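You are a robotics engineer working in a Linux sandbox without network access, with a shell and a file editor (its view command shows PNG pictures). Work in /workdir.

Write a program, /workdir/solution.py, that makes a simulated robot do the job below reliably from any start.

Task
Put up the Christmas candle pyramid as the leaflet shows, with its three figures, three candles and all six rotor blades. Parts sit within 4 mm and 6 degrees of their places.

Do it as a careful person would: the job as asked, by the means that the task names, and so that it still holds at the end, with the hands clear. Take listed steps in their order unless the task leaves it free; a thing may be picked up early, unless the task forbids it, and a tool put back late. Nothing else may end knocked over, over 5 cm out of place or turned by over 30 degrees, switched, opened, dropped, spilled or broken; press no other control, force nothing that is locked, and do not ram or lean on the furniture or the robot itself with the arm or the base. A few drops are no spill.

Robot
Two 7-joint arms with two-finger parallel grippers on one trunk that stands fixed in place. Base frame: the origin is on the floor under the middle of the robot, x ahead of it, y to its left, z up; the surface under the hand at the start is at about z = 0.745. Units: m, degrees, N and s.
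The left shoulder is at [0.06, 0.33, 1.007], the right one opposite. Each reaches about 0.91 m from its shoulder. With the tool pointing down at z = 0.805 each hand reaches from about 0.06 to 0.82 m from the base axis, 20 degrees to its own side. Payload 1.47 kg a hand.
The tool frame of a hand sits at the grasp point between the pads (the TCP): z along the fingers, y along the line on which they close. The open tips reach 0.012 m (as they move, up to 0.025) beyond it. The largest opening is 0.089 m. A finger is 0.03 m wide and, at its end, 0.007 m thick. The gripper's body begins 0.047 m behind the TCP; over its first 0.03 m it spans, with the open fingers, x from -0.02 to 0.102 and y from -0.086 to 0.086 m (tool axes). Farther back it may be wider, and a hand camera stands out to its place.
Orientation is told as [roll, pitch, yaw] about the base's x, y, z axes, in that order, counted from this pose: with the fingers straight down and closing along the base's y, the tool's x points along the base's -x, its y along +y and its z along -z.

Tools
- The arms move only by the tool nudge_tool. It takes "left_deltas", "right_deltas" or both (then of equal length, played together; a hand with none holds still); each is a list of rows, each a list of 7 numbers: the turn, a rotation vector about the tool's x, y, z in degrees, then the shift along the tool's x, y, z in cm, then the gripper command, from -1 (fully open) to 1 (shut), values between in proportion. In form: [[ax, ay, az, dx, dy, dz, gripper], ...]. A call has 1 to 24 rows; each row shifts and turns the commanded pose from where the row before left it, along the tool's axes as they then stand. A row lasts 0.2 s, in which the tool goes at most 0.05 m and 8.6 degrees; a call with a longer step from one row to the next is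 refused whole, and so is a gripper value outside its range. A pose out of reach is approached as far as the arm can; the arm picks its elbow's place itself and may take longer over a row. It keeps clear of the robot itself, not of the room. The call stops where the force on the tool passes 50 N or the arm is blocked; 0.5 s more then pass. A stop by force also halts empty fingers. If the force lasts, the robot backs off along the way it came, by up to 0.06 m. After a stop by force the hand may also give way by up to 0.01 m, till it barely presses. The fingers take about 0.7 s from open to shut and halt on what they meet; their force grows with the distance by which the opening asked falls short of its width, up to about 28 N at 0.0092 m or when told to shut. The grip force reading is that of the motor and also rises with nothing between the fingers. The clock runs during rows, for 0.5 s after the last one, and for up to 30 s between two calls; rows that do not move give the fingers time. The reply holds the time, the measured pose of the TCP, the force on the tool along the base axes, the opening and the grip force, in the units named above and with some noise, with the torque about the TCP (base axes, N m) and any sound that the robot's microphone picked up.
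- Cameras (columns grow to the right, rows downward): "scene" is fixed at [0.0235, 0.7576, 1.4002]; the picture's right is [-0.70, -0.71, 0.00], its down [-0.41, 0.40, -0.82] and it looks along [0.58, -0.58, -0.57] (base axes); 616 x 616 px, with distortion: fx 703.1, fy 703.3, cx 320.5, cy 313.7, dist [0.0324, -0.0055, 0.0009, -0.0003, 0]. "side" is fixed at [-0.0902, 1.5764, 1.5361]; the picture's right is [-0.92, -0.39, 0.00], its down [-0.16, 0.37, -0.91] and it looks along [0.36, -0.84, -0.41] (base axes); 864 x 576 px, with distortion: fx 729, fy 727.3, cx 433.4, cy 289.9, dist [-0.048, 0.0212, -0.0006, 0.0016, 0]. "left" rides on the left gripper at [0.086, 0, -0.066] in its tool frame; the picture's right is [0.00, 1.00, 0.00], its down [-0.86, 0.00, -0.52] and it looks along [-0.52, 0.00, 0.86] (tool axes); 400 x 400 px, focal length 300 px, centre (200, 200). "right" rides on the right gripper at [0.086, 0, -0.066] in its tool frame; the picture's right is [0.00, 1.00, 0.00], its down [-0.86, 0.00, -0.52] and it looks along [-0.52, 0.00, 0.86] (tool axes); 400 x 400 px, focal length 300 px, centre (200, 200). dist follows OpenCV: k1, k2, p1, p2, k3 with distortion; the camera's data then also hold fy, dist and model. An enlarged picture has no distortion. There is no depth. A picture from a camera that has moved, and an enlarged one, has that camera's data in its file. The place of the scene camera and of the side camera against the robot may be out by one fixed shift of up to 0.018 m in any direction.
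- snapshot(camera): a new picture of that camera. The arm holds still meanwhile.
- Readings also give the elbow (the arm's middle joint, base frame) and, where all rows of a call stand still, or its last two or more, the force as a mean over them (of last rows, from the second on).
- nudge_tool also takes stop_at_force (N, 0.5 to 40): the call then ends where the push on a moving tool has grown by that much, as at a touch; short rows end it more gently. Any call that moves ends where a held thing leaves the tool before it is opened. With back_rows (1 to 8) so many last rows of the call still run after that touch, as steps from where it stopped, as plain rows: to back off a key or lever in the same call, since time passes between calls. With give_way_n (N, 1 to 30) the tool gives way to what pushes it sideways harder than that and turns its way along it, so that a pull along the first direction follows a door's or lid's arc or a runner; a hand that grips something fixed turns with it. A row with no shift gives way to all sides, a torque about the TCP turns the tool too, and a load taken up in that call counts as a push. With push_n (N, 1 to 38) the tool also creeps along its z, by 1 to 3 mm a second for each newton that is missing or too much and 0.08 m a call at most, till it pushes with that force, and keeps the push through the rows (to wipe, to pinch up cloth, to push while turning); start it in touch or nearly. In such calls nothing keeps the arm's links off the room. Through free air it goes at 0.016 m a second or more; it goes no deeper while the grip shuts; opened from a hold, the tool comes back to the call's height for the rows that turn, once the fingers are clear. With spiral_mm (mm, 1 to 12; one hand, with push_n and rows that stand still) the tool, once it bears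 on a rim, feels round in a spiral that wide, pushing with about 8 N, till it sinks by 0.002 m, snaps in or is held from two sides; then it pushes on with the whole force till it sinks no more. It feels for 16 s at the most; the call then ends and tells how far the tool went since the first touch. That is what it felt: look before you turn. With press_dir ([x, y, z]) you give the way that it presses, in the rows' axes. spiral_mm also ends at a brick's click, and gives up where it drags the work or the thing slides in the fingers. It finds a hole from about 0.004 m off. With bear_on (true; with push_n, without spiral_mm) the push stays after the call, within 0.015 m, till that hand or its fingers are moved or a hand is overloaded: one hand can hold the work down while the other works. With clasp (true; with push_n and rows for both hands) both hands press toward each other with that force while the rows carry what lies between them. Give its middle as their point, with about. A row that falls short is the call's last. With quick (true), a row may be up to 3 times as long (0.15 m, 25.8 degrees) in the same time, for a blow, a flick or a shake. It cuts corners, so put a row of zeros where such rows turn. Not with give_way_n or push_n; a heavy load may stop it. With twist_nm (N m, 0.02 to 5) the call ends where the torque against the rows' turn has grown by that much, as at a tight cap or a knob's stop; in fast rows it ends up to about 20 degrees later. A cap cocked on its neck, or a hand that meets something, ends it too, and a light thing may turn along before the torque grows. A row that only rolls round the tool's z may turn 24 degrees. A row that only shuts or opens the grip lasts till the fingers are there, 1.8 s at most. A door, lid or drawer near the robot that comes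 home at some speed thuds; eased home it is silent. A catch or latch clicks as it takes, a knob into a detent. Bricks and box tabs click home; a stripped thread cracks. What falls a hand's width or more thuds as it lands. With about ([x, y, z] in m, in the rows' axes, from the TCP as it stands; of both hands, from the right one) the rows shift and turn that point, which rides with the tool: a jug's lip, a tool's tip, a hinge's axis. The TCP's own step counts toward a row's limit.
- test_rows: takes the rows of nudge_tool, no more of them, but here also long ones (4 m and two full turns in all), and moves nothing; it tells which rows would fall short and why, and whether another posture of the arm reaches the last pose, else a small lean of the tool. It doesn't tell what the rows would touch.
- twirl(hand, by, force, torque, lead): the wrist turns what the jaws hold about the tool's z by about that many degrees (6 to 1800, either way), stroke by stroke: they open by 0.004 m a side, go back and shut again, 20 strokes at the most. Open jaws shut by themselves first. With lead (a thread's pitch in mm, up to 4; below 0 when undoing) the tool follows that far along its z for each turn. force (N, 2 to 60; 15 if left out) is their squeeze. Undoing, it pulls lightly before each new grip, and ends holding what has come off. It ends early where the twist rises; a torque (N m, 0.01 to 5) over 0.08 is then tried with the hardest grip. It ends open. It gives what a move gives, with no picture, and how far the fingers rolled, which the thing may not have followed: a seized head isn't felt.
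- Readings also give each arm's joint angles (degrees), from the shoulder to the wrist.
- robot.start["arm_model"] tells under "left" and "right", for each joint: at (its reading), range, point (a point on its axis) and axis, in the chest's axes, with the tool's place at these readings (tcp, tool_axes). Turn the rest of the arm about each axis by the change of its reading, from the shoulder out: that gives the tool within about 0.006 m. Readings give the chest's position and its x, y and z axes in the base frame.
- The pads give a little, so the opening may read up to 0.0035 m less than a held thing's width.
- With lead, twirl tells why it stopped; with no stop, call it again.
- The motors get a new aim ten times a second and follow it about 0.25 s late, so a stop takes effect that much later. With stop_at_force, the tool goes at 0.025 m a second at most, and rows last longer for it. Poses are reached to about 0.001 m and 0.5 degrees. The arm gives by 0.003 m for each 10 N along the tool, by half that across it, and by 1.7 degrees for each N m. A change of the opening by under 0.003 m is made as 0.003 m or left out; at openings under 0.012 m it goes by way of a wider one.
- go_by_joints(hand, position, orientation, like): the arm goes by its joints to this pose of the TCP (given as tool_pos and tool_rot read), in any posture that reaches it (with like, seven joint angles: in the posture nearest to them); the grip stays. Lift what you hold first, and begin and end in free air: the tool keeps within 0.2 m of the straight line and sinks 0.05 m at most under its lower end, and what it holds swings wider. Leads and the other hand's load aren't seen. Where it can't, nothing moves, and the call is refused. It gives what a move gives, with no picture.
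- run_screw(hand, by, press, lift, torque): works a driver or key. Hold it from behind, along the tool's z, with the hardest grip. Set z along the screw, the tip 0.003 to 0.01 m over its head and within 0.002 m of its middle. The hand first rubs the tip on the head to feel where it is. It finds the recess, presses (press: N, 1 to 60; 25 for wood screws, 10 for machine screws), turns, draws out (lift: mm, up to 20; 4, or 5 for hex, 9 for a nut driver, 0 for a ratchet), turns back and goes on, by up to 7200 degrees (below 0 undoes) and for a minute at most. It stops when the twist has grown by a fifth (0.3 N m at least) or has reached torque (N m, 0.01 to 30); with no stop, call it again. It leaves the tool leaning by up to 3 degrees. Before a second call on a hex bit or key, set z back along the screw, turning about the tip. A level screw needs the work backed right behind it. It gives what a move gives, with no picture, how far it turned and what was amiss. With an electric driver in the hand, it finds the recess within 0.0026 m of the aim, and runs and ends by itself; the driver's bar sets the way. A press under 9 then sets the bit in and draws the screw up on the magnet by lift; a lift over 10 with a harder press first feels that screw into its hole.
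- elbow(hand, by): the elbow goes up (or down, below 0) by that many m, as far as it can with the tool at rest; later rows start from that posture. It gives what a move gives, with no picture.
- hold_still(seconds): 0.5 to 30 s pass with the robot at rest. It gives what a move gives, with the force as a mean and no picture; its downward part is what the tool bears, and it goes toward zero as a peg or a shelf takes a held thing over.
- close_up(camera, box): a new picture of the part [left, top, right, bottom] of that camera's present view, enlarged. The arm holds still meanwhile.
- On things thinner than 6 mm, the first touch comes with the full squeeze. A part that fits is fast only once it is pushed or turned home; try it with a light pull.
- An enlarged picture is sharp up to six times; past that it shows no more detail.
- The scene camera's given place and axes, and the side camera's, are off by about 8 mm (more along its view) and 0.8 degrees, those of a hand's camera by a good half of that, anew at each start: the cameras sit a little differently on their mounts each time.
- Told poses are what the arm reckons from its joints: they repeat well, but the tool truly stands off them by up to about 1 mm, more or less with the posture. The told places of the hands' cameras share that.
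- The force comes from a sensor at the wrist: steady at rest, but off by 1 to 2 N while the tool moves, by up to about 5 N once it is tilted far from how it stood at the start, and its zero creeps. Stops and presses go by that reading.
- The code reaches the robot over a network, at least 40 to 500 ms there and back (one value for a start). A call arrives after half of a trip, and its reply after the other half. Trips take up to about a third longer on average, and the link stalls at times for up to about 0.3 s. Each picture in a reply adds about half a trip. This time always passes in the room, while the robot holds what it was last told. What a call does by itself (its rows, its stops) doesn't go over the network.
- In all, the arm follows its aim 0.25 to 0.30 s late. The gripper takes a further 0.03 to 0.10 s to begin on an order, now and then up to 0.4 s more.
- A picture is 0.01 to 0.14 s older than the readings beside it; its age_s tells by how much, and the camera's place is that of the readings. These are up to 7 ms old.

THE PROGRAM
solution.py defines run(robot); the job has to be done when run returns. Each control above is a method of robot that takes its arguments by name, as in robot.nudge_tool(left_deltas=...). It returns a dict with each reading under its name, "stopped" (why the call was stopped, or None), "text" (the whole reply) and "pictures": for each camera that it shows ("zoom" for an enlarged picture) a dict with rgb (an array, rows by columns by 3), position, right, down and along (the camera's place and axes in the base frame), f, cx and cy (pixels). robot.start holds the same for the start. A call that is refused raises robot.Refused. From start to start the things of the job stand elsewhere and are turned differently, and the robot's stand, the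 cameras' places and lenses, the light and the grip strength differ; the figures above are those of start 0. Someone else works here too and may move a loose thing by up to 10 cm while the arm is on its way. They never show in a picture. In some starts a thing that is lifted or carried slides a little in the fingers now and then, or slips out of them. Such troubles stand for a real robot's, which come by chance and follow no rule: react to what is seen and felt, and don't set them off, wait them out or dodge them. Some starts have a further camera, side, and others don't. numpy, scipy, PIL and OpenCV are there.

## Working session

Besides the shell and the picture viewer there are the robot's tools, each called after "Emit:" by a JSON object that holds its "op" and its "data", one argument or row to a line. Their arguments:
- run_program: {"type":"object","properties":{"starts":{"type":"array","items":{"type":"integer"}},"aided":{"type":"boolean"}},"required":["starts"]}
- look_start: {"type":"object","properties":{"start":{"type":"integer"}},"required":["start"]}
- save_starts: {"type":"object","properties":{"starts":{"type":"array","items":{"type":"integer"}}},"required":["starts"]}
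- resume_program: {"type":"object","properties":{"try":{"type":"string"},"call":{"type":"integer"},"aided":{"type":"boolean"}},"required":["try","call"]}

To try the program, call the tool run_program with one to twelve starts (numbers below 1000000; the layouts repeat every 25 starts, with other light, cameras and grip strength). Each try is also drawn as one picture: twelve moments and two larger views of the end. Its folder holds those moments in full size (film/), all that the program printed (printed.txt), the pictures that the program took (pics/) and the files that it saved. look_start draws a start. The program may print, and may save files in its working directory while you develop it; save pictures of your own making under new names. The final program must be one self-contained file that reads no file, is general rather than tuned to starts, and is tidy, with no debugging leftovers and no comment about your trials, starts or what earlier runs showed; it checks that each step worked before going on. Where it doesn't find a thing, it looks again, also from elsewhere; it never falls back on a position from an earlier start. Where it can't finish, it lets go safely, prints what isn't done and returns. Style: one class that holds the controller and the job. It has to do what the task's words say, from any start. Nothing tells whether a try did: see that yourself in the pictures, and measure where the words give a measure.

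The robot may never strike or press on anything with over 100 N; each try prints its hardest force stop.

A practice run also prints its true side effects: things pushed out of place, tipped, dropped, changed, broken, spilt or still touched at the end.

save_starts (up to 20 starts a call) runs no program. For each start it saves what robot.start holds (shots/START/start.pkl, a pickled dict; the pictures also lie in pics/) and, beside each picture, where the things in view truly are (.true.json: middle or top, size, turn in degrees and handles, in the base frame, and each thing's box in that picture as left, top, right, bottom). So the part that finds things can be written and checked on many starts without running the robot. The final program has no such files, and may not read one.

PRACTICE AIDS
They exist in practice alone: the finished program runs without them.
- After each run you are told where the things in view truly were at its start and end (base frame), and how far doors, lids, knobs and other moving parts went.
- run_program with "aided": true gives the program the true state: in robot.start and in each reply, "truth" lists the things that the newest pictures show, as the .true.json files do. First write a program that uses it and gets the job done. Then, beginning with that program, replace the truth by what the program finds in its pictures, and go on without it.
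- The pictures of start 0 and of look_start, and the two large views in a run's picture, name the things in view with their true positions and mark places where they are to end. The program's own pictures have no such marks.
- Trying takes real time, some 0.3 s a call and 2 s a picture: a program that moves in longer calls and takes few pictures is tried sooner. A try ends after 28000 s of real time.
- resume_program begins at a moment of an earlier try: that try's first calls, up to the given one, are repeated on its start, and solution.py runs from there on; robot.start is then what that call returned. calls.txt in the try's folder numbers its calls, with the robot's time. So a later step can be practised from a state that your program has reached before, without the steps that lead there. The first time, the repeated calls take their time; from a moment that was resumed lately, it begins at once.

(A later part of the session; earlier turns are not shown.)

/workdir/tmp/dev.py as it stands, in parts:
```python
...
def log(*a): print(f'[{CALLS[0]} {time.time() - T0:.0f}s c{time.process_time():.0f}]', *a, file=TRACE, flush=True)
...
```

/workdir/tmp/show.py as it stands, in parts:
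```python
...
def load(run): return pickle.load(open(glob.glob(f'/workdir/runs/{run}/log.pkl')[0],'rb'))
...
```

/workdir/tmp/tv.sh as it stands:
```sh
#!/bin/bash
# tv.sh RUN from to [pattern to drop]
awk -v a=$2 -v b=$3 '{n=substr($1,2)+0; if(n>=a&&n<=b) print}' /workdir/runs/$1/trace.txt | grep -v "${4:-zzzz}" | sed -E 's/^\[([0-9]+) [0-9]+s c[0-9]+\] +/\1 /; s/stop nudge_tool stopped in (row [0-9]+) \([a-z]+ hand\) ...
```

View /workdir/runs/023_start64/film.png

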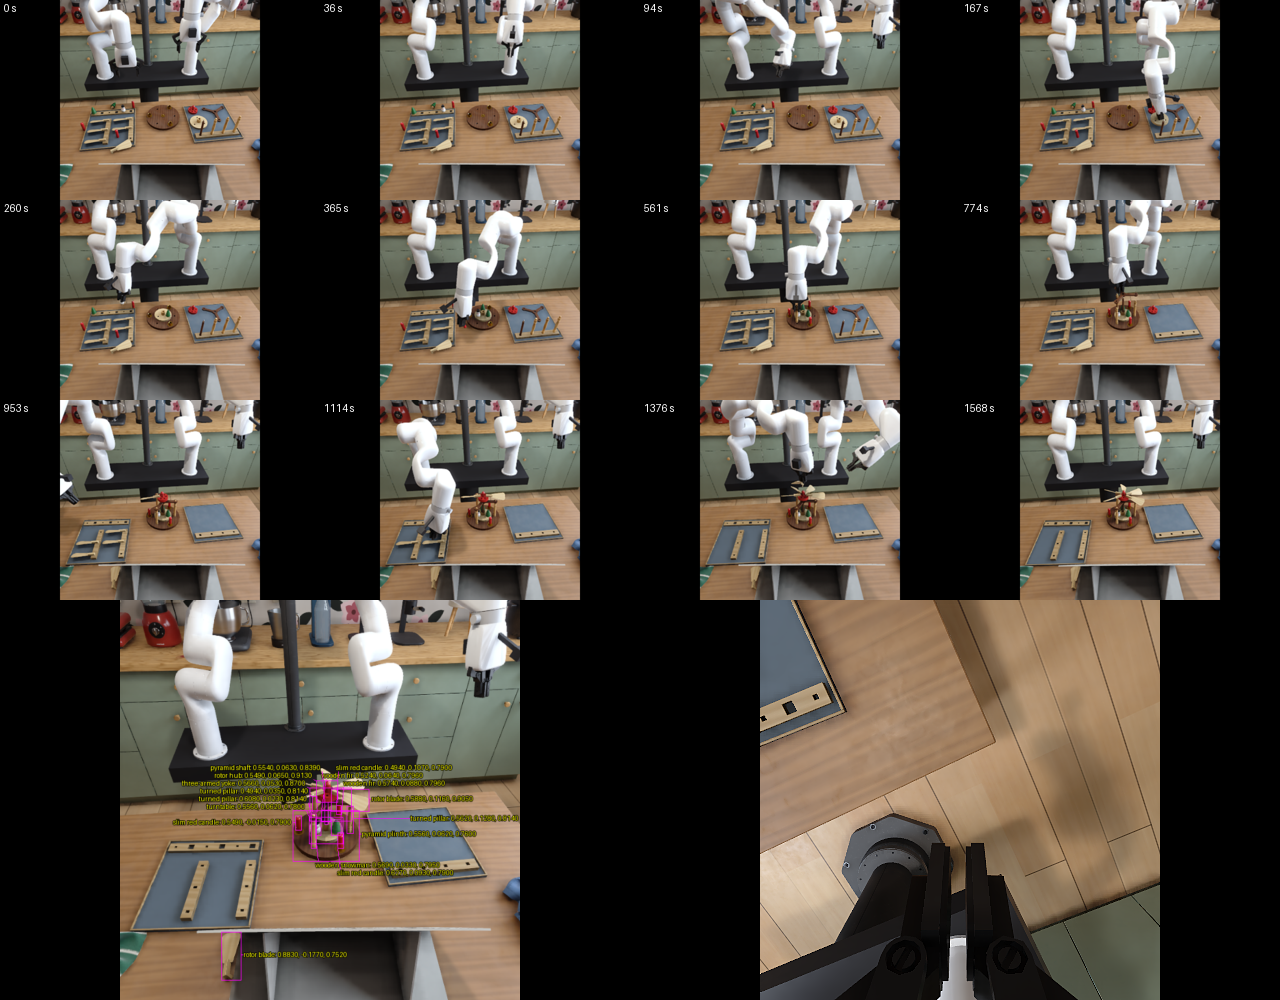

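```bash
cd /workdir && cat runs/023_start64/printed.txt | tail -5; OMP_NUM_THREADS=1 python3 - <<'E'
import pickle
d=pickle.load(open('runs/023_start64/log.pkl','rb'))
T=d['truth']; last=None
for k in sorted(T):
    if k<580: continue
    s=[(t['centre'],t['tilt'],t['yaw']) for t in T[k] if t['name'] in('rotor blade',)]
    if s!=last: print(k,s)
    last=s
print({t['name'] for k in T for t in T[k]})
E
W=150 tmp/tv.sh 023_start64 625 665 'touch\|appraise\|letgo' | head -60
```

```text
Setback: the blade can't be set in with this grip.
Setback: the blade can't be set in with this grip.
Setback: no grip suits the blade.
Not done: 1 x blade
dev stop
586 [([0.742, -0.161, 0.76], 8, 113.0), ([0.698, -0.285, 0.767], 3, -90.0)]
603 [([0.743, -0.16, 0.756], 41, 98.0), ([0.7, -0.285, 0.767], 3, -90.0)]
642 [([0.883, -0.177, 0.752], 34, -180.0), ([0.771, -0.324, 0.768], 3, -94.0)]
684 [([0.883, -0.177, 0.752], 34, -180.0), ([0.542, 0.153, 0.959], 8, 87.0)]
685 [([0.883, -0.177, 0.752], 34, -180.0), ([0.542, 0.153, 0.958], 8, 87.0)]
688 [([0.883, -0.177, 0.752], 34, -180.0), ([0.54, 0.12, 0.935], 4, 85.0)]
690 [([0.883, -0.177, 0.752], 34, -180.0), ([0.562, 0.119, 0.931], 5, 84.0)]
698 [([0.883, -0.177, 0.752], 34, -180.0), ([0.56, 0.126, 0.904], 4, 86.0)]
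819 [([0.883, -0.177, 0.752], 34, -180.0), ([0.561, 0.126, 0.901], 7, 84.0)]
852 [([0.883, -0.177, 0.752], 34, -180.0), ([0.556, 0.126, 0.904], 8, 84.0)]
937 [([0.883, -0.177, 0.752], 34, -180.0), ([0.587, 0.117, 0.904], 9, 54.0)]
971 [([0.883, -0.177, 0.752], 34, -180.0), ([0.588, 0.116, 0.905], 7, 54.0)]
{'wooden fir', 'turntable', 'turned pillar', 'rotor blade', 'rotor hub', 'pyramid shaft', 'wooden snowman', 'slim red candle', 'three-armed yoke', 'pyramid plinth'}
625 fit#279 hub p [133] sup 0.36 by [ 0.2 -4.3 -0.4] [ 1.8 -0.4 0.5] -> 557.9 58.7 888.8 -1.5 -0.5 146.2
625 fit#280 hub p [133] sup 0.20 by [ 0.4 -2.5 0.4] [-0.3 -0.5 1.8] -> 558.0 59.5 889.7 0.4 0.7 167.5
625 fit#281 hub p [133] sup 0.24 by [ 0.2 -2. 0. ] [-1.7 -1.1 3. ] -> 558.0 59.2 889.3 2.0 1.0 -171.3
625 fit#282 hub p [133] sup 0.62 by [ 0.7 -3.8 0.1] [3. 0.2 0.9] -> 557.9 59.0 889.4 -2.6 1.3 -153.5
625 fit#283 hub p [133] sup 0.24 by [ 0.2 -1.6 0.1] [-1.1 -1.2 1.3] -> 558.1 59.4 889.4 1.8 0.2 -133.0
625 fit#284 hub p [133] sup 0.25 by [-0.1 -1.3 0.1] [-3. -1.4 10.8] -> 558.2 58.8 889.5 2.5 -2.2 -103.5
625 fit#285 hub p [133] sup 0.37 by [ 0. -3. -0.4] [ 1.1 -0.5 1. ] -> 558.0 58.6 888.9 0.6 1.3 -93.3
625 fit#286 hub p [133] sup 0.36 by [ 4.1 -1.5 0.6] [1.6 2.6 0.8] -> 558.3 59.4 889.4 -4.9 -0.2 146.4
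625 fit#287 hub p [133] sup 0.21 by [ 2.5 -0.1 0.2] [ 1.2 -0.5 2. ] -> 558.6 59.8 889.2 -6.3 3.0 167.5
625 fit#288 hub p [133] sup 0.29 by [1.8 0.6 0.4] [0.8 1.8 2.4] -> 557.9 59.8 889.3 -6.0 1.2 -172.0
625 fit#289 hub p [133] sup 0.70 by [0.1 1.1 1. ] [-0.3 0.3 1. ] -> 557.9 59.6 889.9 -4.8 2.5 -153.5
625 fit#290 hub p [133] sup 0.29 by [-1.9 0.8 0.5] [ 0.5 -1.2 -2.4] -> 557.8 59.9 889.4 -4.5 4.1 -136.8
625 fit#291 hub p [133] sup 0.23 by [-3. 0.1 0.6] [ 0.3 -0.9 -0.5] -> 557.4 59.7 889.5 -4.3 3.5 -114.9
625 fit#292 hub p [133] sup 0.38 by [-4.2 -1.4 0.6] [ 1.6 -2.1 0.6] -> 557.4 59.5 889.5 -2.9 4.6 -93.7
625 fit#293 blade p [133] sup 0.79 by [-0.2 -0.2 0.4] [ 1.1 0.5 -0.2] -> 556.9 40.1 903.4 -0.9 10.5 -93.7
625 VERIFIED blade True
625 TAKE blade 698.0 -238.9 766.0 -1.7 2.5 -89.7 right cost 2.2 w9 az103 lean8 
630 fit#294 blade p [134] sup 0.93 by [2.9 0.3 0.3] [-0.8 0.5 0.4] -> 700.5 -238.6 765.6 -2.2 1.7 -89.3
632 fit#295 blade p [134, 135] sup 0.86 by [0.2 0.1 0.2] [ 0.6 -1.5 -0.3] -> 701.0 -238.5 766.3 -0.7 2.2 -89.5
637 lifted gap 0.0086 F [-0.4 0.9 -1.7]
638 stop go_by_joints stopped (right hand): the held thing left the tool; the commanded pose [[0.2, 1.0, 1.2]]
638 SOUND ['heard: thud']
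638 LOSE blade
638 SETBACK in check_load : the blade slipped out of the fingers
638 SEARCH ['blade'] 1
648 racks []
648 detect blade [136, 138] [(0.31, 930, -174, 752, 32), (0.21, 777, -278, 763, 4)]
648 ENTER [('blade', 0.31, 930, -174, 752, 32)] 
648 TAKE blade 632.1 -239.0 766.0 -2.1 2.5 -89.7 right cost 2.2 w9 az106 lean8 
654 fit#296 blade p [139] sup 0.23 by [-0.8 -1.5 0.2] [-0.5 0.2 -4.3] -> 634.7 -240.5 765.8 -2.2 2.0 -94.0
654 LOSE blade
654 SETBACK in take : the blade is not where it was
654 SEARCH ['blade'] 1
664 racks []
664 detect blade [140, 142] [(0.18, 778, -278, 764, 11), (0.12, 779, -280, 763, 17)]
664 ENTER [('blade', 0.18, 778, -278, 764, 11)] 
664 TAKE blade 778.4 -277.9 763.7 10.8 2.4 -94.5 right cost 1.8 w9 az30 lean13 
```

```bash
cd /workdir && for r in 022_start50 022_start73 023_start52 023_start70 023_start64; do echo == $r; grep -A14 'TAKE blade' runs/$r/trace.txt | grep 'TAKE\|lifted\|stop nudge' | sed -E 's/^\[([0-9]+) [0-9]+s c[0-9]+\] +/\1 /' | cut -c1-130 | awk '/TAKE/{printf "\n%s %s %s %s %s %s %s %s %s %s %s |",$1,$4,$5,$7,$8,$9,$10,$13,$14,$15,$16;next}{printf " %s",$0}' | head -9; done; sed -n 630,640p runs/023_start64/calls.txt; OMP_NUM_THREADS=1 python3 tmp/show.py 023_start64 3 1.1 294 295 p136 p137 p138 p130
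```

```text
== 022_start50

657 711.2 -201.2 -33.5 12.7 -9.2 right w9 az-57 lean38  | 672 lifted gap 0.0088 F [ 0.  -0.1 -0.2]
692 711.1 -202.8 -31.8 12.5 -8.7 right w9 az-42 lean42  | 702 lifted gap 0.0092 F [0.4 0.  0.5]
721 699.0 -72.0 -27.9 11.0 36.2 left w9 az-82 lean32  | 737 lifted gap 0.0088 F [-0.3  0.8  0.2]
756 632.0 -138.9 -1.5 3.1 -89.6 left w9 az-92 lean32  | 770 lifted gap 0.0092 F [-0.1  0.1  0.1]
789 633.0 -17.5 -0.3 2.0 -90.3 right w9 az90 lean47  | 803 lifted gap 0.0092 F [-0.4 -0.8  0.4]
818 566.2 -139.0 0.2 2.5 -89.8 right w9 az-90 lean43  | 833 lifted gap 0.0092 F [ 0.2  0.  -0.6]
873 567.1 -17.4 -0.3 1.8 -90.4 right w9 az90 lean47  | 886 lifted gap 0.0092 F [-0.6 -1.   0.4]
937 691.6 134.7 5.5 0.4 164.6 left w9 az-23 lean36  | 949 lifted gap 0.0092 F [-0.2  0.4 -0.1]
== 022_start73

829 445.5 -601.1 -31.5 11.7 -38.4 right w9 az-84 lean37  | 843 lifted gap 0.0092 F [ 0.8 -0.2  0.8]
872 320.3 -725.2 -15.9 3.6 18.8 right w9 az-121 lean24  | 885 lifted gap 0.0092 F [0.6 0.1 0.9]
910 302.3 -569.4 -3.3 2.7 -134.4 right w9 az49 lean48  | 925 lifted gap 0.0092 F [0.2 0.5 1.1]
942 349.3 -616.5 -2.4 2.1 -134.9 right w9 az47 lean47  | 954 lifted gap 0.0088 F [0.1 0.4 1. ]
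983 435.5 -529.8 -2.8 3.2 -134.7 right w9 az49 lean38  | 998 lifted gap 0.0092 F [0.  0.4 1.1]
1037 388.6 -482.6 -2.8 2.9 -133.6 right w9 az49 lean48  | 1052 lifted gap 0.0092 F [0.2 0.5 0.6]== 023_start52

509 769.5 -156.8 -33.0 4.4 -157.8 right w9 az81 lean38  | 524 lifted gap 0.0088 F [ 1.2  0.4 -0.1]
539 816.6 -261.8 -35.0 7.7 -140.0 right w9 az68 lean61  | 552 lifted gap 0.0091 F [ 1.   0.6 -0.2]
571 631.5 -239.3 -1.2 2.5 -90.0 right w9 az-95 lean13  | 584 lifted gap 0.0091 F [1.  0.6 0.4]
602 565.7 -239.3 -0.4 2.6 -89.9 right w9 az-91 lean32  | 615 lifted gap 0.0091 F [0.8 0.5 0.4]
649 631.8 -117.3 -1.9 2.2 -90.0 right w9 az92 lean47  | 663 lifted gap 0.0088 F [1.4 0.5 0.1]
698 566.0 -117.4 -0.8 2.0 -90.2 right w9 az91 lean47  | 711 lifted gap 0.0091 F [1.4 0.1 0.1]== 023_start70

527 622.8 -285.2 -34.4 7.6 32.6 left w9 az-42 lean34  | 542 lifted gap 0.0092 F [ 0.1 -0.5 -0.2]
561 764.1 -93.0 -34.5 8.2 90.3 right w13 az85 lean37 STOP | 576 lifted gap 0.0092 F [-0.1 -2.4 -1.5]
584 544.6 310.2 -32.0 9.7 44.7 left w9 az-83 lean40 camlow | 599 lifted gap 0.0092 F [ 0.1 -0.5 -0.2]
626 698.6 -67.1 -2.1 2.6 -89.6 right w9 az92 lean48  | 641 lifted gap 0.0092 F [ 0.1 -2.9 -2. ]
668 632.5 -66.9 -2.2 2.4 -89.6 right w9 az93 lean47  | 680 lifted gap 0.0089 F [-0.3 -2.7 -2.2]
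727 566.5 -67.0 -2.2 2.2 -89.6 right w9 az93 lean47  | 740 lifted gap 0.0092 F [-0.4 -3.2 -2.2]
758 567.1 -189.0 -0.5 2.4 -89.8 right w9 az-91 lean33  | 773 lifted gap 0.0092 F [-1.3 -0.2 -0.7]
839 603.1 119.2 -4.0 5.4 101.5 left w9 az-75 lean51  | 844 lifted gap 0.0163 F [ 0.3 -0.4  0. ]
== 023_start64

586 566.6 -239.0 -1.1 2.0 -90.0 right w9 az94 lean17  | 600 lifted gap 0.0094 F [-0.4  1.3  0.3]
625 698.0 -238.9 -1.7 2.5 -89.7 right w9 az103 lean8  | 637 lifted gap 0.0086 F [-0.4  0.9 -1.7]
648 632.1 -239.0 -2.1 2.5 -89.7 right w9 az106 lean8  |
664 778.4 -277.9 10.8 2.4 -94.5 right w9 az30 lean13  | 677 lifted gap 0.0094 F [0.7 0.6 0.4]
698 565.9 -116.7 -1.8 2.7 -89.6 right w9 az92 lean48  |
717 631.9 -116.7 -1.9 2.8 -89.5 right w9 az92 lean48  |
734 760.4 -201.8 -9.2 -0.6 113.1 right w9 az-58 lean45  |
783 655.0 -147.6 3.1 1.3 -94.2 right w9 az83 lean46  | 799 lifted gap 0.0094 F [-0.1  0.2  1.1]
630 904.6 s snapshot
631 906.8 s nudge_tool
632 906.8 s close_up
633 907.9 s nudge_tool
634 909.5 s nudge_tool
635 911.1 s nudge_tool
636 912.1 s nudge_tool
637 914.7 s nudge_tool
638 917.8 s go_by_joints
639 918.8 s nudge_tool
640 920.2 s go_by_joints
```

View /workdir/tmp/a.png

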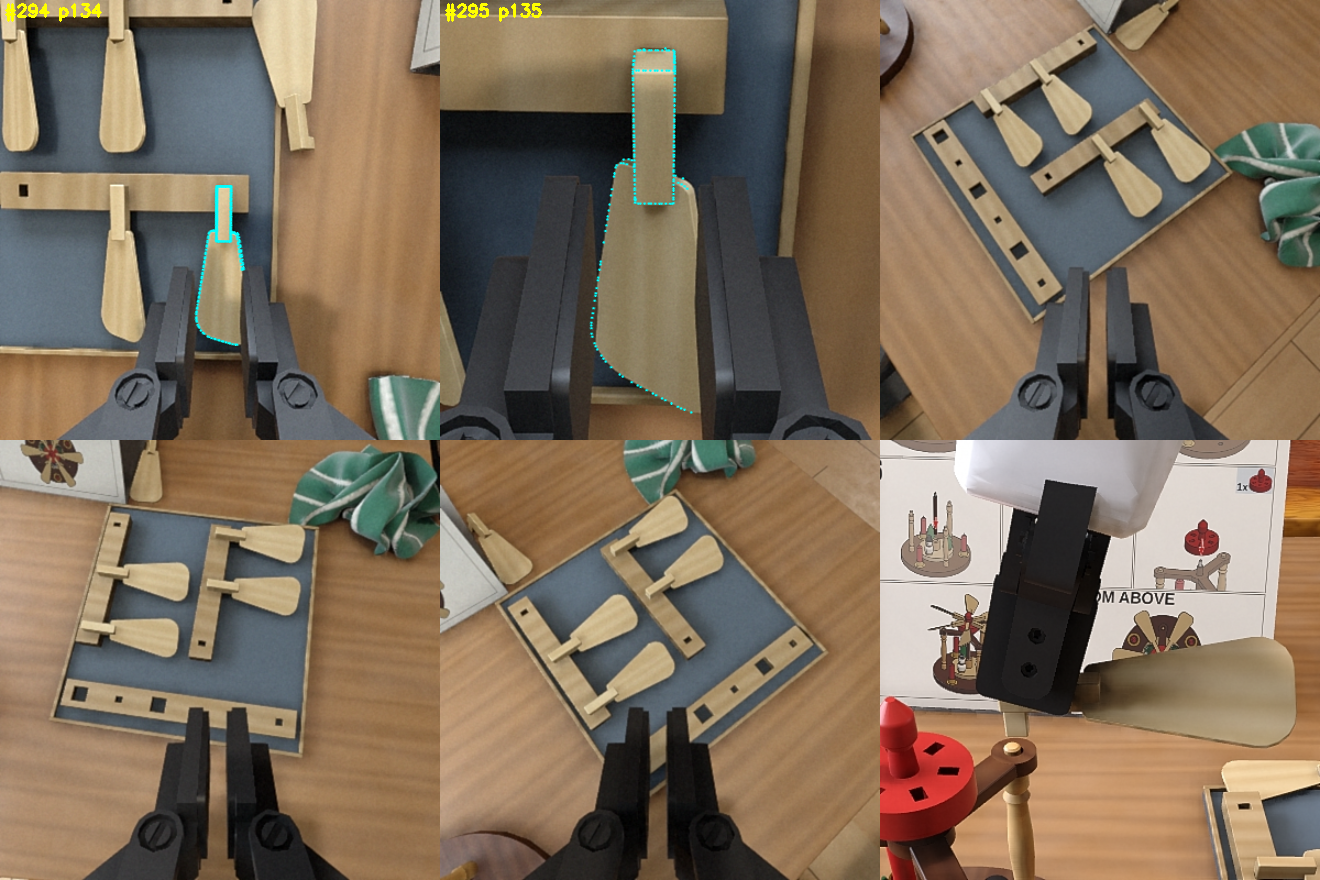

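```bash
cd /workdir && ls && wc -l src/*.py && cat tmp/mk.py && cat tmp/ed.py
```

```text
pics
runs
shots
solution.py
src
start0
tmp
   321 src/a_geo.py
    58 src/b_parts.py
   166 src/c_arm.py
   300 src/d_find.py
    99 src/d_grip.py
  1043 src/e_job.py
  1987 total
import sys,glob,base64,zlib
src=''.join(open(f).read() for f in sorted(glob.glob('/workdir/src/*.py')))
if len(sys.argv)>1:
    ck=base64.b64encode(zlib.compress(open(sys.argv[2],'rb').read())).decode() if len(sys.argv)>2 else ''
    src+=open('/workdir/tmp/dev.py').read()+f'RESUME = {ck!r}\n'+open(sys.argv[1]).read()
open('/workdir/solution.py','w').write(src); compile(src,'s','exec')
import re
def sub(path, old, new):
    s=open(path).read(); assert s.count(old)==1,(old[:80],s.count(old)); open(path,'w').write(s.replace(old,new))
def method(name, new, path='/workdir/src/e_job.py'):
    """replace a method (new may hold several); empty removes it"""
    s=open(path).read(); m=re.search(r'^    def '+name+r'\(.*?(?=^    def |^    # -----|^\n\ndef |\Z)',s,re.S|re.M); assert m,name
    open(path,'w').write(s[:m.start()]+(new.strip('\n')+'\n'+('' if s[m.end():].startswith('\n\ndef ') else '\n') if new else '')+s[m.end():])
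J='/workdir/src/e_job.py'
```

```bash
cd /workdir && sed -n 1,420p src/e_job.py
```

```text
# ---------------------------------------------------------------- the controller and the job

class Setback(Exception):
    """A step failed in a way that a fresh look and another try may mend."""


class PyramidBuilder:
    def __init__(self, robot):
        self.robot = robot
        self.state = robot.start
        self.arms = {hand: arm_chain(robot.start, hand) for hand in HANDS}
        self.aim = {hand: self.tool(hand) for hand in HANDS}
        self.opening = dict.fromkeys(HANDS, WIDEST)
        self.held = dict.fromkeys(HANDS)
        self.parked = dict.fromkeys(HANDS, False)
        self.mount_error = dict.fromkeys(HANDS, np.eye(4))
        self.wood = {}
        self.things = []
        self.clues = []
        self.busy_with = None
        self.vain_searches = 0
        self.finished = False
        self.luck = np.random.default_rng(0)
        scene = robot.start["pictures"]["scene"]
        eye, sight = np.array(scene["position"]), np.array(scene["along"])
        self.bench = turn("z", heading(eye + sight * (TABLE - eye[2]) / sight[2])) @ shift(0.65, 0, TABLE)

    # ------------------------------------------------------------ readings

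    def tool(self, hand):
        pose = shift(*self.state[hand + "_tool_pos"])
        pose[:3, :3] = Rotation.from_euler("xyz", self.state[hand + "_tool_rot"], degrees=True).as_matrix()
        return pose @ TOOL_DOWN

    def joints(self, hand):
        return np.radians(self.state[hand + "_joint angles"])

    def gap(self, hand):
        return self.state[hand + "_finger_gap"]

    def force(self, hand):
        return np.array(self.state[hand + "_ft_force"])

    def load_pose(self, hand):
        return self.tool(hand) @ self.held[hand].in_hand

    # ------------------------------------------------------------ what is where

    def all_of(self, *kinds):
        return [thing for thing in self.things if thing.kind in kinds]

    def obstacles(self, *but):
        return [thing for thing in self.things if all(thing is not other for other in (*self.held.values(), *but))]

    def surroundings(self, *but):
        return [(thing.shape, thing.pose) for thing in self.obstacles(*but)]

    def floor(self, spots):
        """The height of the table, or of a tray's floor, at each of the spots."""
        probes = dots(np.c_[spots[:, :2], np.full(len(spots), TABLE + 3 * MM)])[:, None]
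        return TABLE + 6 * MM * (clearance(probes, self.all_of("frame tray", "blade tray"), table=False) < 0)

    def children(self, parent):
        return [thing for thing in self.things if thing.parent is parent]

    def family(self, thing):
        return [thing] + [member for child in self.children(thing) for member in self.family(child)]

    def relocate(self, thing, pose):
        """Notes a thing's new pose; what is mounted on it goes along."""
        change = pose @ inverse(thing.pose)
        for member in self.family(thing):
            member.pose = change @ member.pose

    def lose(self, thing):
        """Drops a thing from the stock, keeping its last place as a clue for the search."""
        self.clues.append(apply(thing.pose, thing.shape.middle))
        family = self.family(thing)
        self.things = [other for other in self.things if all(other is not member for member in family)]

    def missing(self):
        return [kind for kind, count in KIT.items() if len(self.all_of(kind)) < count]

    def to_do(self, kind):
        return KIT[kind] - sum(thing.parent is not None for thing in self.all_of(kind))

    def due(self):
        """The kinds of the first step of the leaflet that is not done."""
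        return next((kinds for kinds in ORDER if any(map(self.to_do, kinds))), ())

    def free_seats(self, kind):
        """What takes a part of this kind, and the open places on it."""
        holder = self.all_of(SEATS[kind].holder)[0]
        taken = [child.seat for child in self.children(holder)]
        return holder, [seat for seat in SEATS[kind].places if not any(np.allclose(seat, other) for other in taken)]

    def seat_under(self, thing):
        """The open place that a thing stands in, all the way or not, and the thing's pose from there; or None."""
        holders = self.all_of(SEATS[thing.kind].holder) if thing.kind in SEATS else []
        if holders and (holders[0].parent or holders[0].kind == "plinth"):
            slack = 2.5 if thing.kind in ("hub", "blade") else 1
            for seat in self.free_seats(thing.kind)[1]:
                off = inverse(holders[0].pose @ seat) @ thing.pose
                askew = np.degrees(norm(twist(off, spins(thing.kind))).min()) if thing.kind in KEYED else tilt(off)
                if norm(off[:2, 3]) < 3 * MM * slack and askew < 6 * slack and abs(off[2, 3]) < SEATS[thing.kind].depth:
                    return Record(holder=holders[0], seat=seat, off=off)
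        return None

    def note_if_seated(self, thing):
        """Counts a thing as done if it is home in an open place, or was pressed there as far as it goes."""
        place = self.seat_under(thing)
        if place and place.off[2, 3] < (3.2 + 2 * thing.presses) * MM:
            thing.parent, thing.seat = place.holder, place.seat
            if thing.kind not in ("hub", "blade"):
                thing.pose = place.holder.pose @ place.seat @ turn("z", heading(place.off[:2, 0]))
        return thing.parent is not None

    # ------------------------------------------------------------ moving

    def nudge(self, hand, rows, **options):
        grip = float(np.clip(1 - 2 * self.opening[hand] / WIDEST, -1, 1))
        self.state = self.robot.nudge_tool(**{hand + "_deltas": [[*map(float, row), grip] for row in rows]}, **options)

    def check_load(self, hand):
        load = self.held[hand]
        if load and self.gap(hand) < 0.5 * load.width:
            load.pose, self.held[hand] = self.load_pose(hand), None
            self.lose(load)
            raise Setback(f"the {load.kind} slipped out of the fingers")

    def set_jaws(self, hand, opening):
        self.opening[hand] = opening
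        self.nudge(hand, np.zeros((1, 6)))

    def glide(self, hand, goal, step=10 * MM, touch=None):
        """Moves the tool along a straight line; False if something stopped it."""
        start, self.parked[hand] = self.aim[hand], False
        way, spin = (inverse(start) @ goal)[:3, 3], twist(start, goal)
        count = int(max(norm(way) / step, np.degrees(norm(spin)) / 4)) + 1
        rows = [np.r_[np.degrees(spin), 100 * Rotation.from_rotvec(-spin * i / count).apply(way)] / count
                for i in range(count)]
        for first in range(0, count, 24):
            self.nudge(hand, rows[first:first + 24], **({"stop_at_force": touch} if touch else {}))
            if self.state["stopped"]:
                break
        share = (inverse(start) @ self.tool(hand))[:3, 3] @ way / max(way @ way, 1e-9) if self.state["stopped"] else 1
        self.aim[hand] = start @ screw(np.r_[way * share, spin * np.clip(share, 0, 1)])
        if norm((self.aim[hand] - self.tool(hand))[:3, 3]) > 4 * MM:
            self.aim[hand] = self.tool(hand)
        self.check_load(hand)
        return not self.state["stopped"]

    def slide(self, hand, way, step=10 * MM, touch=None):
        return self.glide(hand, shift(*way) @ self.aim[hand], step, touch)

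    def swing(self, hand, joints):
        """Goes to a near posture; along short lines where the robot declines to go by its joints."""
        poses, self.parked[hand] = forward(self.arms[hand], np.linspace(self.joints(hand), joints, 5)[1:])[0], False
        angles = Rotation.from_matrix((poses[-1] @ TOOL_DOWN)[:3, :3]).as_euler("xyz", degrees=True)
        try:
            self.state = self.robot.go_by_joints(hand=hand, position=poses[-1, :3, 3].tolist(),
                                                 orientation=angles.tolist(), like=np.degrees(joints).tolist())
            self.aim[hand] = self.tool(hand) if self.state["stopped"] else poses[-1]
            self.check_load(hand)
        except self.robot.Refused:
            all(self.glide(hand, pose, 20 * MM) for pose in poses)
        if self.state["stopped"]:
            raise Setback(f"the {hand} arm was stopped on its way")

    def arm_balls(self, hand, joints):
        """Balls round an arm, its fingers and what it holds, for rows of joint angles."""
        balls, load = whole_hand(self.gap(hand)), self.held[hand]
        if load:
            balls = np.vstack([balls, dots(apply(load.in_hand, thinned(load.shape.skin, 5 * MM)))])
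        return np.hstack([carried(forward(self.arms[hand], joints)[0], balls), link_balls(self.arms[hand], joints)])

    def room(self, hand, joints):
        """How far the arm stays from everything else, for rows of joint angles."""
        other = HANDS[hand == "left"]
        mine = self.arm_balls(hand, joints)
        theirs = self.arm_balls(other, self.joints(other)[None])[0]
        big, theirs = mine[:, mine[0, :, 3] > 15 * MM], theirs[theirs[:, 3] > 15 * MM]
        apart = norm(big[:, :, None, :3] - theirs[:, :3]) - big[:, :, None, 3] - theirs[:, 3]
        return np.minimum(clearance(mine, self.obstacles()), apart.min((1, 2)) - 0.04)

    def is_free(self, hand, path, margin):
        """Whether a run of postures keeps the margin, or gains on it from ends that have less."""
        room, tools = self.room(hand, path), forward(self.arms[hand], path)[0][:, :3, 3]
        return np.all(room >= np.min([np.full(len(path), margin), room[0] - 2 * MM + 0.1 * norm(tools - tools[0]),
                                      room[-1] - 2 * MM + 0.1 * norm(tools - tools[-1])], 0))

    def raised(self, hand, joints, height):
        """A posture like this one with the tool at least that high, drawn in if need be."""
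        pose = forward(self.arms[hand], joints[None])[0][0]
        rise = height - pose[2, 3]
        if rise < 5 * MM:
            return joints
        inward = polar(1, heading(self.arms[hand].points[0] - pose[:3, 3]))
        poses = [shift(*(rise * UP + back * inward)) @ pose for back in (0, 0.03, 0.08, -0.05)]
        found, strain = solve(self.arms[hand], np.array(poses), joints)
        return found[np.argmax(np.isfinite(strain))] if np.isfinite(strain).any() else joints

    def route(self, hand, goal, margin):
        """The lowest way by the joints to the goal posture that keeps the margin, as a list of postures, or None."""
        start = self.joints(hand)
        floor = forward(self.arms[hand], np.array([start, goal]))[0][:, 2, 3].min()
        for rise in (0, 0.03, 0.06, 0.09, 0.13, 0.18, 0.24, 0.32):
            stops = [start, self.raised(hand, start, floor + rise), self.raised(hand, goal, floor + rise), goal]
            stops = [start] + [b for a, b in zip(stops, stops[1:]) if np.abs(b - a).max() > 1e-6]
            path = np.vstack([start] + [np.linspace(a, b, 3 + int(np.abs(b - a).max() / 0.02))
                                        for a, b in zip(stops, stops[1:])])
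            if self.is_free(hand, path, margin):
                return stops
        return None

    def travel(self, hand, goal, margin=0.025):
        """Goes to a posture in short hops; False, without moving, if no way is free."""
        stops = self.route(hand, goal, margin)
        if stops is None:
            return False
        for a, b in zip(stops, stops[1:]):
            hops = int(np.max(np.abs(b - a) / np.radians([30, 30, 30, 40, 50, 40, 60]))) + 1
            for joints in np.linspace(a, b, hops + 1)[1:]:
                self.swing(hand, joints)
        return True

    def go_to(self, hand, poses):
        """Goes to the first of the poses that is free and not awkward; False if none can be reached."""
        joints, strain = solve(self.arms[hand], np.array(poses))
        joints = joints[np.argsort(np.arange(len(poses)) + 20 * np.maximum(strain - 2, 0))[:np.isfinite(strain).sum()]]
        free = joints[self.room(hand, joints) > 0.015] if len(joints) else []
        return any(self.travel(hand, goal) for goal in free[:4])

    def reach(self, hand, pose):
        """Goes to a pose: straight if it is near and the line is free, else by the joints; False if no way is free."""
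        tool = self.tool(hand)
        step = np.r_[(inverse(tool) @ pose)[:3, 3], twist(tool, pose)]
        if norm(step[:3]) < 0.15 and norm(step[3:]) < 0.55:
            line = [tool @ screw(step * share) for share in np.linspace(0, 1, 5 + int(norm(step[:3]) / (6 * MM)))]
            path, strain = solve(self.arms[hand], np.array(line), self.joints(hand))
            if np.isfinite(strain).all() and self.is_free(hand, path, 6 * MM):
                if not self.glide(hand, pose, 15 * MM):
                    raise Setback(f"the {hand} arm was stopped on its way")
                return True
        joints, strain = solve(self.arms[hand], pose)
        return np.isfinite(strain[0]) and any(self.travel(hand, joints[0], margin) for margin in (0.025, 0.013, 0.007))

    def move(self, hand, pose):
        if not self.reach(hand, pose):
            raise Setback(f"the {hand} arm found no free way")

    def park(self, hand):
        shoulder = self.arms[hand].points[0]
        outward = np.sign(shoulder[1])
        self.parked[hand] = self.parked[hand] or self.go_to(hand, [
            shift(*(shoulder + polar(0.38, outward * side) + 0.1 * UP)) @ leaning(outward * side, 15)
            for side in (25, 40, 10)])

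    def clear_for(self, hand):
        self.park(HANDS[hand == "left"])

    # ------------------------------------------------------------ looking

    def camera(self, hand, tool):
        return Record(pose=tool @ inverse(self.mount_error[hand]) @ CAMERA, f=300, centre=200)

    def picture(self, hand, points=None, margin=12):
        """A view from a hand's camera, enlarged on the given points if there are any."""
        tool = self.tool(hand)
        if points is None:
            shot = self.robot.snapshot(camera=hand)["pictures"][hand]
        else:
            pixels = np.clip(project(self.camera(hand, tool), points), 0, 400)
            size = int(np.clip(np.ptp(pixels, axis=0).max() + 2 * margin, 68, 400))
            left, top = np.clip((pixels.min(0) + pixels.max(0) - size) / 2, 0, 400 - size).astype(int).tolist()
            shot = self.robot.close_up(camera=hand, box=[left, top, left + size, top + size])["pictures"]["zoom"]
        told = shift(*shot["position"])
        told[:3, :3] = Rotation.from_matrix(np.transpose([shot["right"], shot["down"], shot["along"]])).as_matrix()
        view = make_view(np.asarray(shot["rgb"]), tool @ inverse(self.mount_error[hand]) @ inverse(tool) @ told,
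                         shot["f"], np.array([shot["cx"], shot["cy"]]) - 0.5, tool, self.gap(hand))
        view.side = hand
        if self.held[hand]:
            view.load = [(self.held[hand].shape, self.load_pose(hand))]
        return view

    def calibrate(self, hand):
        """Finds how the camera really sits on its mount, from pictures of the hand's own fingers."""
        self.mount_error[hand], sights = np.eye(4), []
        for opening in (WIDEST, 0.03):
            self.set_jaws(hand, opening)
            self.nudge(hand, np.zeros((2, 6)))
            for pose in finger_poses(self.gap(hand)):
                corners = MM * np.array(list(product((-19, 19), (-40, 3), (-2, 14))))
                view = self.picture(hand, apply(self.tool(hand) @ pose, corners))
                view.pose, view.hand = inverse(view.tool) @ view.pose, []
                sights.append((view, FINGER, pose))
        return mount_error(sights)

    def viewpoints(self, hand, target, distance, slant, side):
        """Tool poses from which the camera shows the target clear of the fingers, the handiest first."""
        natural = heading(target - self.arms[hand].points[0])
        sight = apply(CAMERA, distance * unit(np.array([0, -0.2, 1])))
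        return [shift(*target) @ leaning(natural + side + more_side, 32 + slant + more_slant) @ shift(*-sight)
                for more_slant, more_side in sorted(product((0, -10, 10, -20, 20, -30), (0, 25, -25, 50, -50)),
                                                    key=lambda change: 2 * abs(change[0]) + abs(change[1]))]

    def survey(self, shots):
        """Wide views, each of a (target, distance, slant, side), taken by the hand that is handiest."""
        first, second = sorted(HANDS, key=self.parked.get)
        turns = [(hand, np.inf) for hand in HANDS if self.held[hand]] or [(first, 0.1), (second, np.inf), (first, np.inf)]
        views, left_over = [], dict(enumerate(shots))
        for hand, across in turns:
            mine = [i for i, shot in left_over.items() if -shot[0][1] * np.sign(self.arms[hand].points[0, 1]) < across]
            if mine and not self.held[hand]:
                self.clear_for(hand)
                self.set_jaws(hand, 0.006)
            while mine:
                nearest = mine.pop(np.argmin([norm(shots[i][0] - self.tool(hand)[:3, 3]) for i in mine]))
                if self.go_to(hand, self.viewpoints(hand, *shots[nearest])):
                    views.append(self.picture(hand))
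                    del left_over[nearest]
        return views

    def prepare(self, views, *but):
        """Readies views for a search, with the known things taken out of them."""
        for view in views:
            if view.side not in self.wood:
                self.wood[view.side] = table_tint([other for other in views if other.side == view.side])
            study(view, self.wood[view.side])
            for thing in self.obstacles(*but):
                explain(view, thing)
        return views

    def enter(self, thing, views):
        """Adds a find to the stock, unless it is one too many or clashes with a known thing."""
        if thing.kind in self.missing() and overlap(thing.shape, thing.pose, self.obstacles()) < 0.45:
            self.things.append(thing)
            self.note_if_seated(thing)
            for view in views:
                explain(view, thing)

    def confirm(self, guess):
        """The thing as two close views show it, or None if it is not there."""
        middle = apply(guess.pose, guess.shape.middle)
        views = self.prepare(self.survey([(middle, 0.16 + guess.shape.radius, 20, side) for side in (35, -35)]))
        if not views:
            return None
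        found = [appraise(guess.kind, guess.pose, views, self.obstacles()),
                 *detect(guess.kind, views, region(middle, 0.04, lowest(guess.shape, guess.pose) + 0.03),
                         self.obstacles(), 1, self.luck)]
        best = max(found, key=lambda thing: thing.merit)
        return best if best.merit > 0.85 * SURE[guess.kind] else None

    def recognise(self, kinds, views, where):
        """Adds the missing things of these kinds that the views show; doubtful ones get a closer look."""
        for doubts, kind in product((0, 0, 3), kinds):
            count = KIT[kind] - len(self.all_of(kind))
            for guess in detect(kind, views, where, self.obstacles(), count, self.luck) if count and views else ():
                if guess.merit > SURE[kind]:
                    self.enter(guess, views)
                elif (doubts and guess.merit > 0.3 * SURE[kind] and kind in self.missing()
                      and overlap(guess.shape, guess.pose, self.obstacles()) < 0.45):
                    doubts -= 1
                    for thing in filter(None, [self.confirm(guess)]):
                        self.enter(thing, views)

    def take_stock(self):
        """Looks over the whole bench for whatever is not accounted for."""
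        jitter = self.luck.uniform(-0.06, 0.06, 2) * bool(self.things)
        spots = [apply(self.bench, np.r_[jitter + spot, 0])
                 for spot in product((-0.15, 0.12), (-0.44, -0.25, -0.06, 0.13, 0.32))]
        views = self.prepare(self.survey([(spot, 0.42, 0, 0) for spot in spots]))
        self.recognise(FIXTURES, views, region(self.bench[:3, 3], 0.65))
        shots = [(apply(holder.pose, np.array([0.08, 0, 0.04])), 0.3, 30, side)
                 for holder in self.all_of("frame tray") for side in (30, -30)]
        shots += [(apply(holder.pose, np.array([x, y, 0.02])), 0.3, 20, side) for holder in self.all_of("blade tray")
                  for x, y, side in ((-0.13, 0.1, -50), (-0.13, -0.1, 50), (0.1, 0, 0))]
        views += self.prepare(self.survey(shots))
        for thing in in_racks(self.missing(), views, self.obstacles()):
            self.enter(thing, views)
        self.recognise(KIT, views, region(self.bench[:3, 3], 0.65))

    def search_round(self, spot):
        """Looks for what is missing round a spot: on the table first, then on whatever stands there."""
        spot = np.r_[spot[:2], TABLE + 0.01]
        views = self.prepare(self.survey([(spot, 0.38, 15, side) for side in (45, 0, -45)]))
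        for thing in in_racks(self.missing(), views, self.obstacles()):
            self.enter(thing, views)
        self.recognise(KIT, views, region(spot, 0.25))
        tops = [apply(thing.pose, thing.shape.skin)[:, 2].max() - TABLE for thing in self.all_of(*SEATS)
                if norm((thing.pose[:3, 3] - spot)[:2]) < 0.2]
        self.recognise(KIT, views, region(spot, 0.2, max(tops + [0.035]), fallen=True))

    def search(self):
        """Looks for what is missing: round the last clue if there is one, else everywhere."""
        if self.clues:
            self.search_round(self.clues.pop())
        else:
            self.take_stock()
            for plinth in self.all_of("plinth") if self.missing() and self.vain_searches else ():
                self.search_round(plinth.pose[:3, 3] + self.luck.uniform(-0.05, 0.05, 3))
            self.vain_searches += bool(self.missing())
        if not self.missing():
            self.clues, self.vain_searches = [], 0

    def find_plinth(self):
        """Looks where the plinth stands now; what is on it has gone along."""
        plinth = self.all_of("plinth")[0]
        family, middle = self.family(plinth), plinth.pose[:3, 3]
        views = self.prepare(self.survey([(middle, 0.42, 15, side) for side in (35, -35)]), *family)
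        found = detect("plinth", views, region(middle, 0.15), self.obstacles(*family), 1, self.luck) if views else []
        if found and found[0].merit > 0.5 * SURE["plinth"]:
            poses = found[0].pose @ np.array(around(0, 0, 3))
            self.relocate(plinth, poses[np.argmin(norm(twist(plinth.pose, poses)))])

    def outlook(self, hand, base, points, seen, unlike, pitches=(0,)):
        """A tool pose near base that shows the points well, and from another side than the pose unlike does."""
        middle, across = points.mean(0), unit(base[:3, 1] * [1, 1, 0])
```

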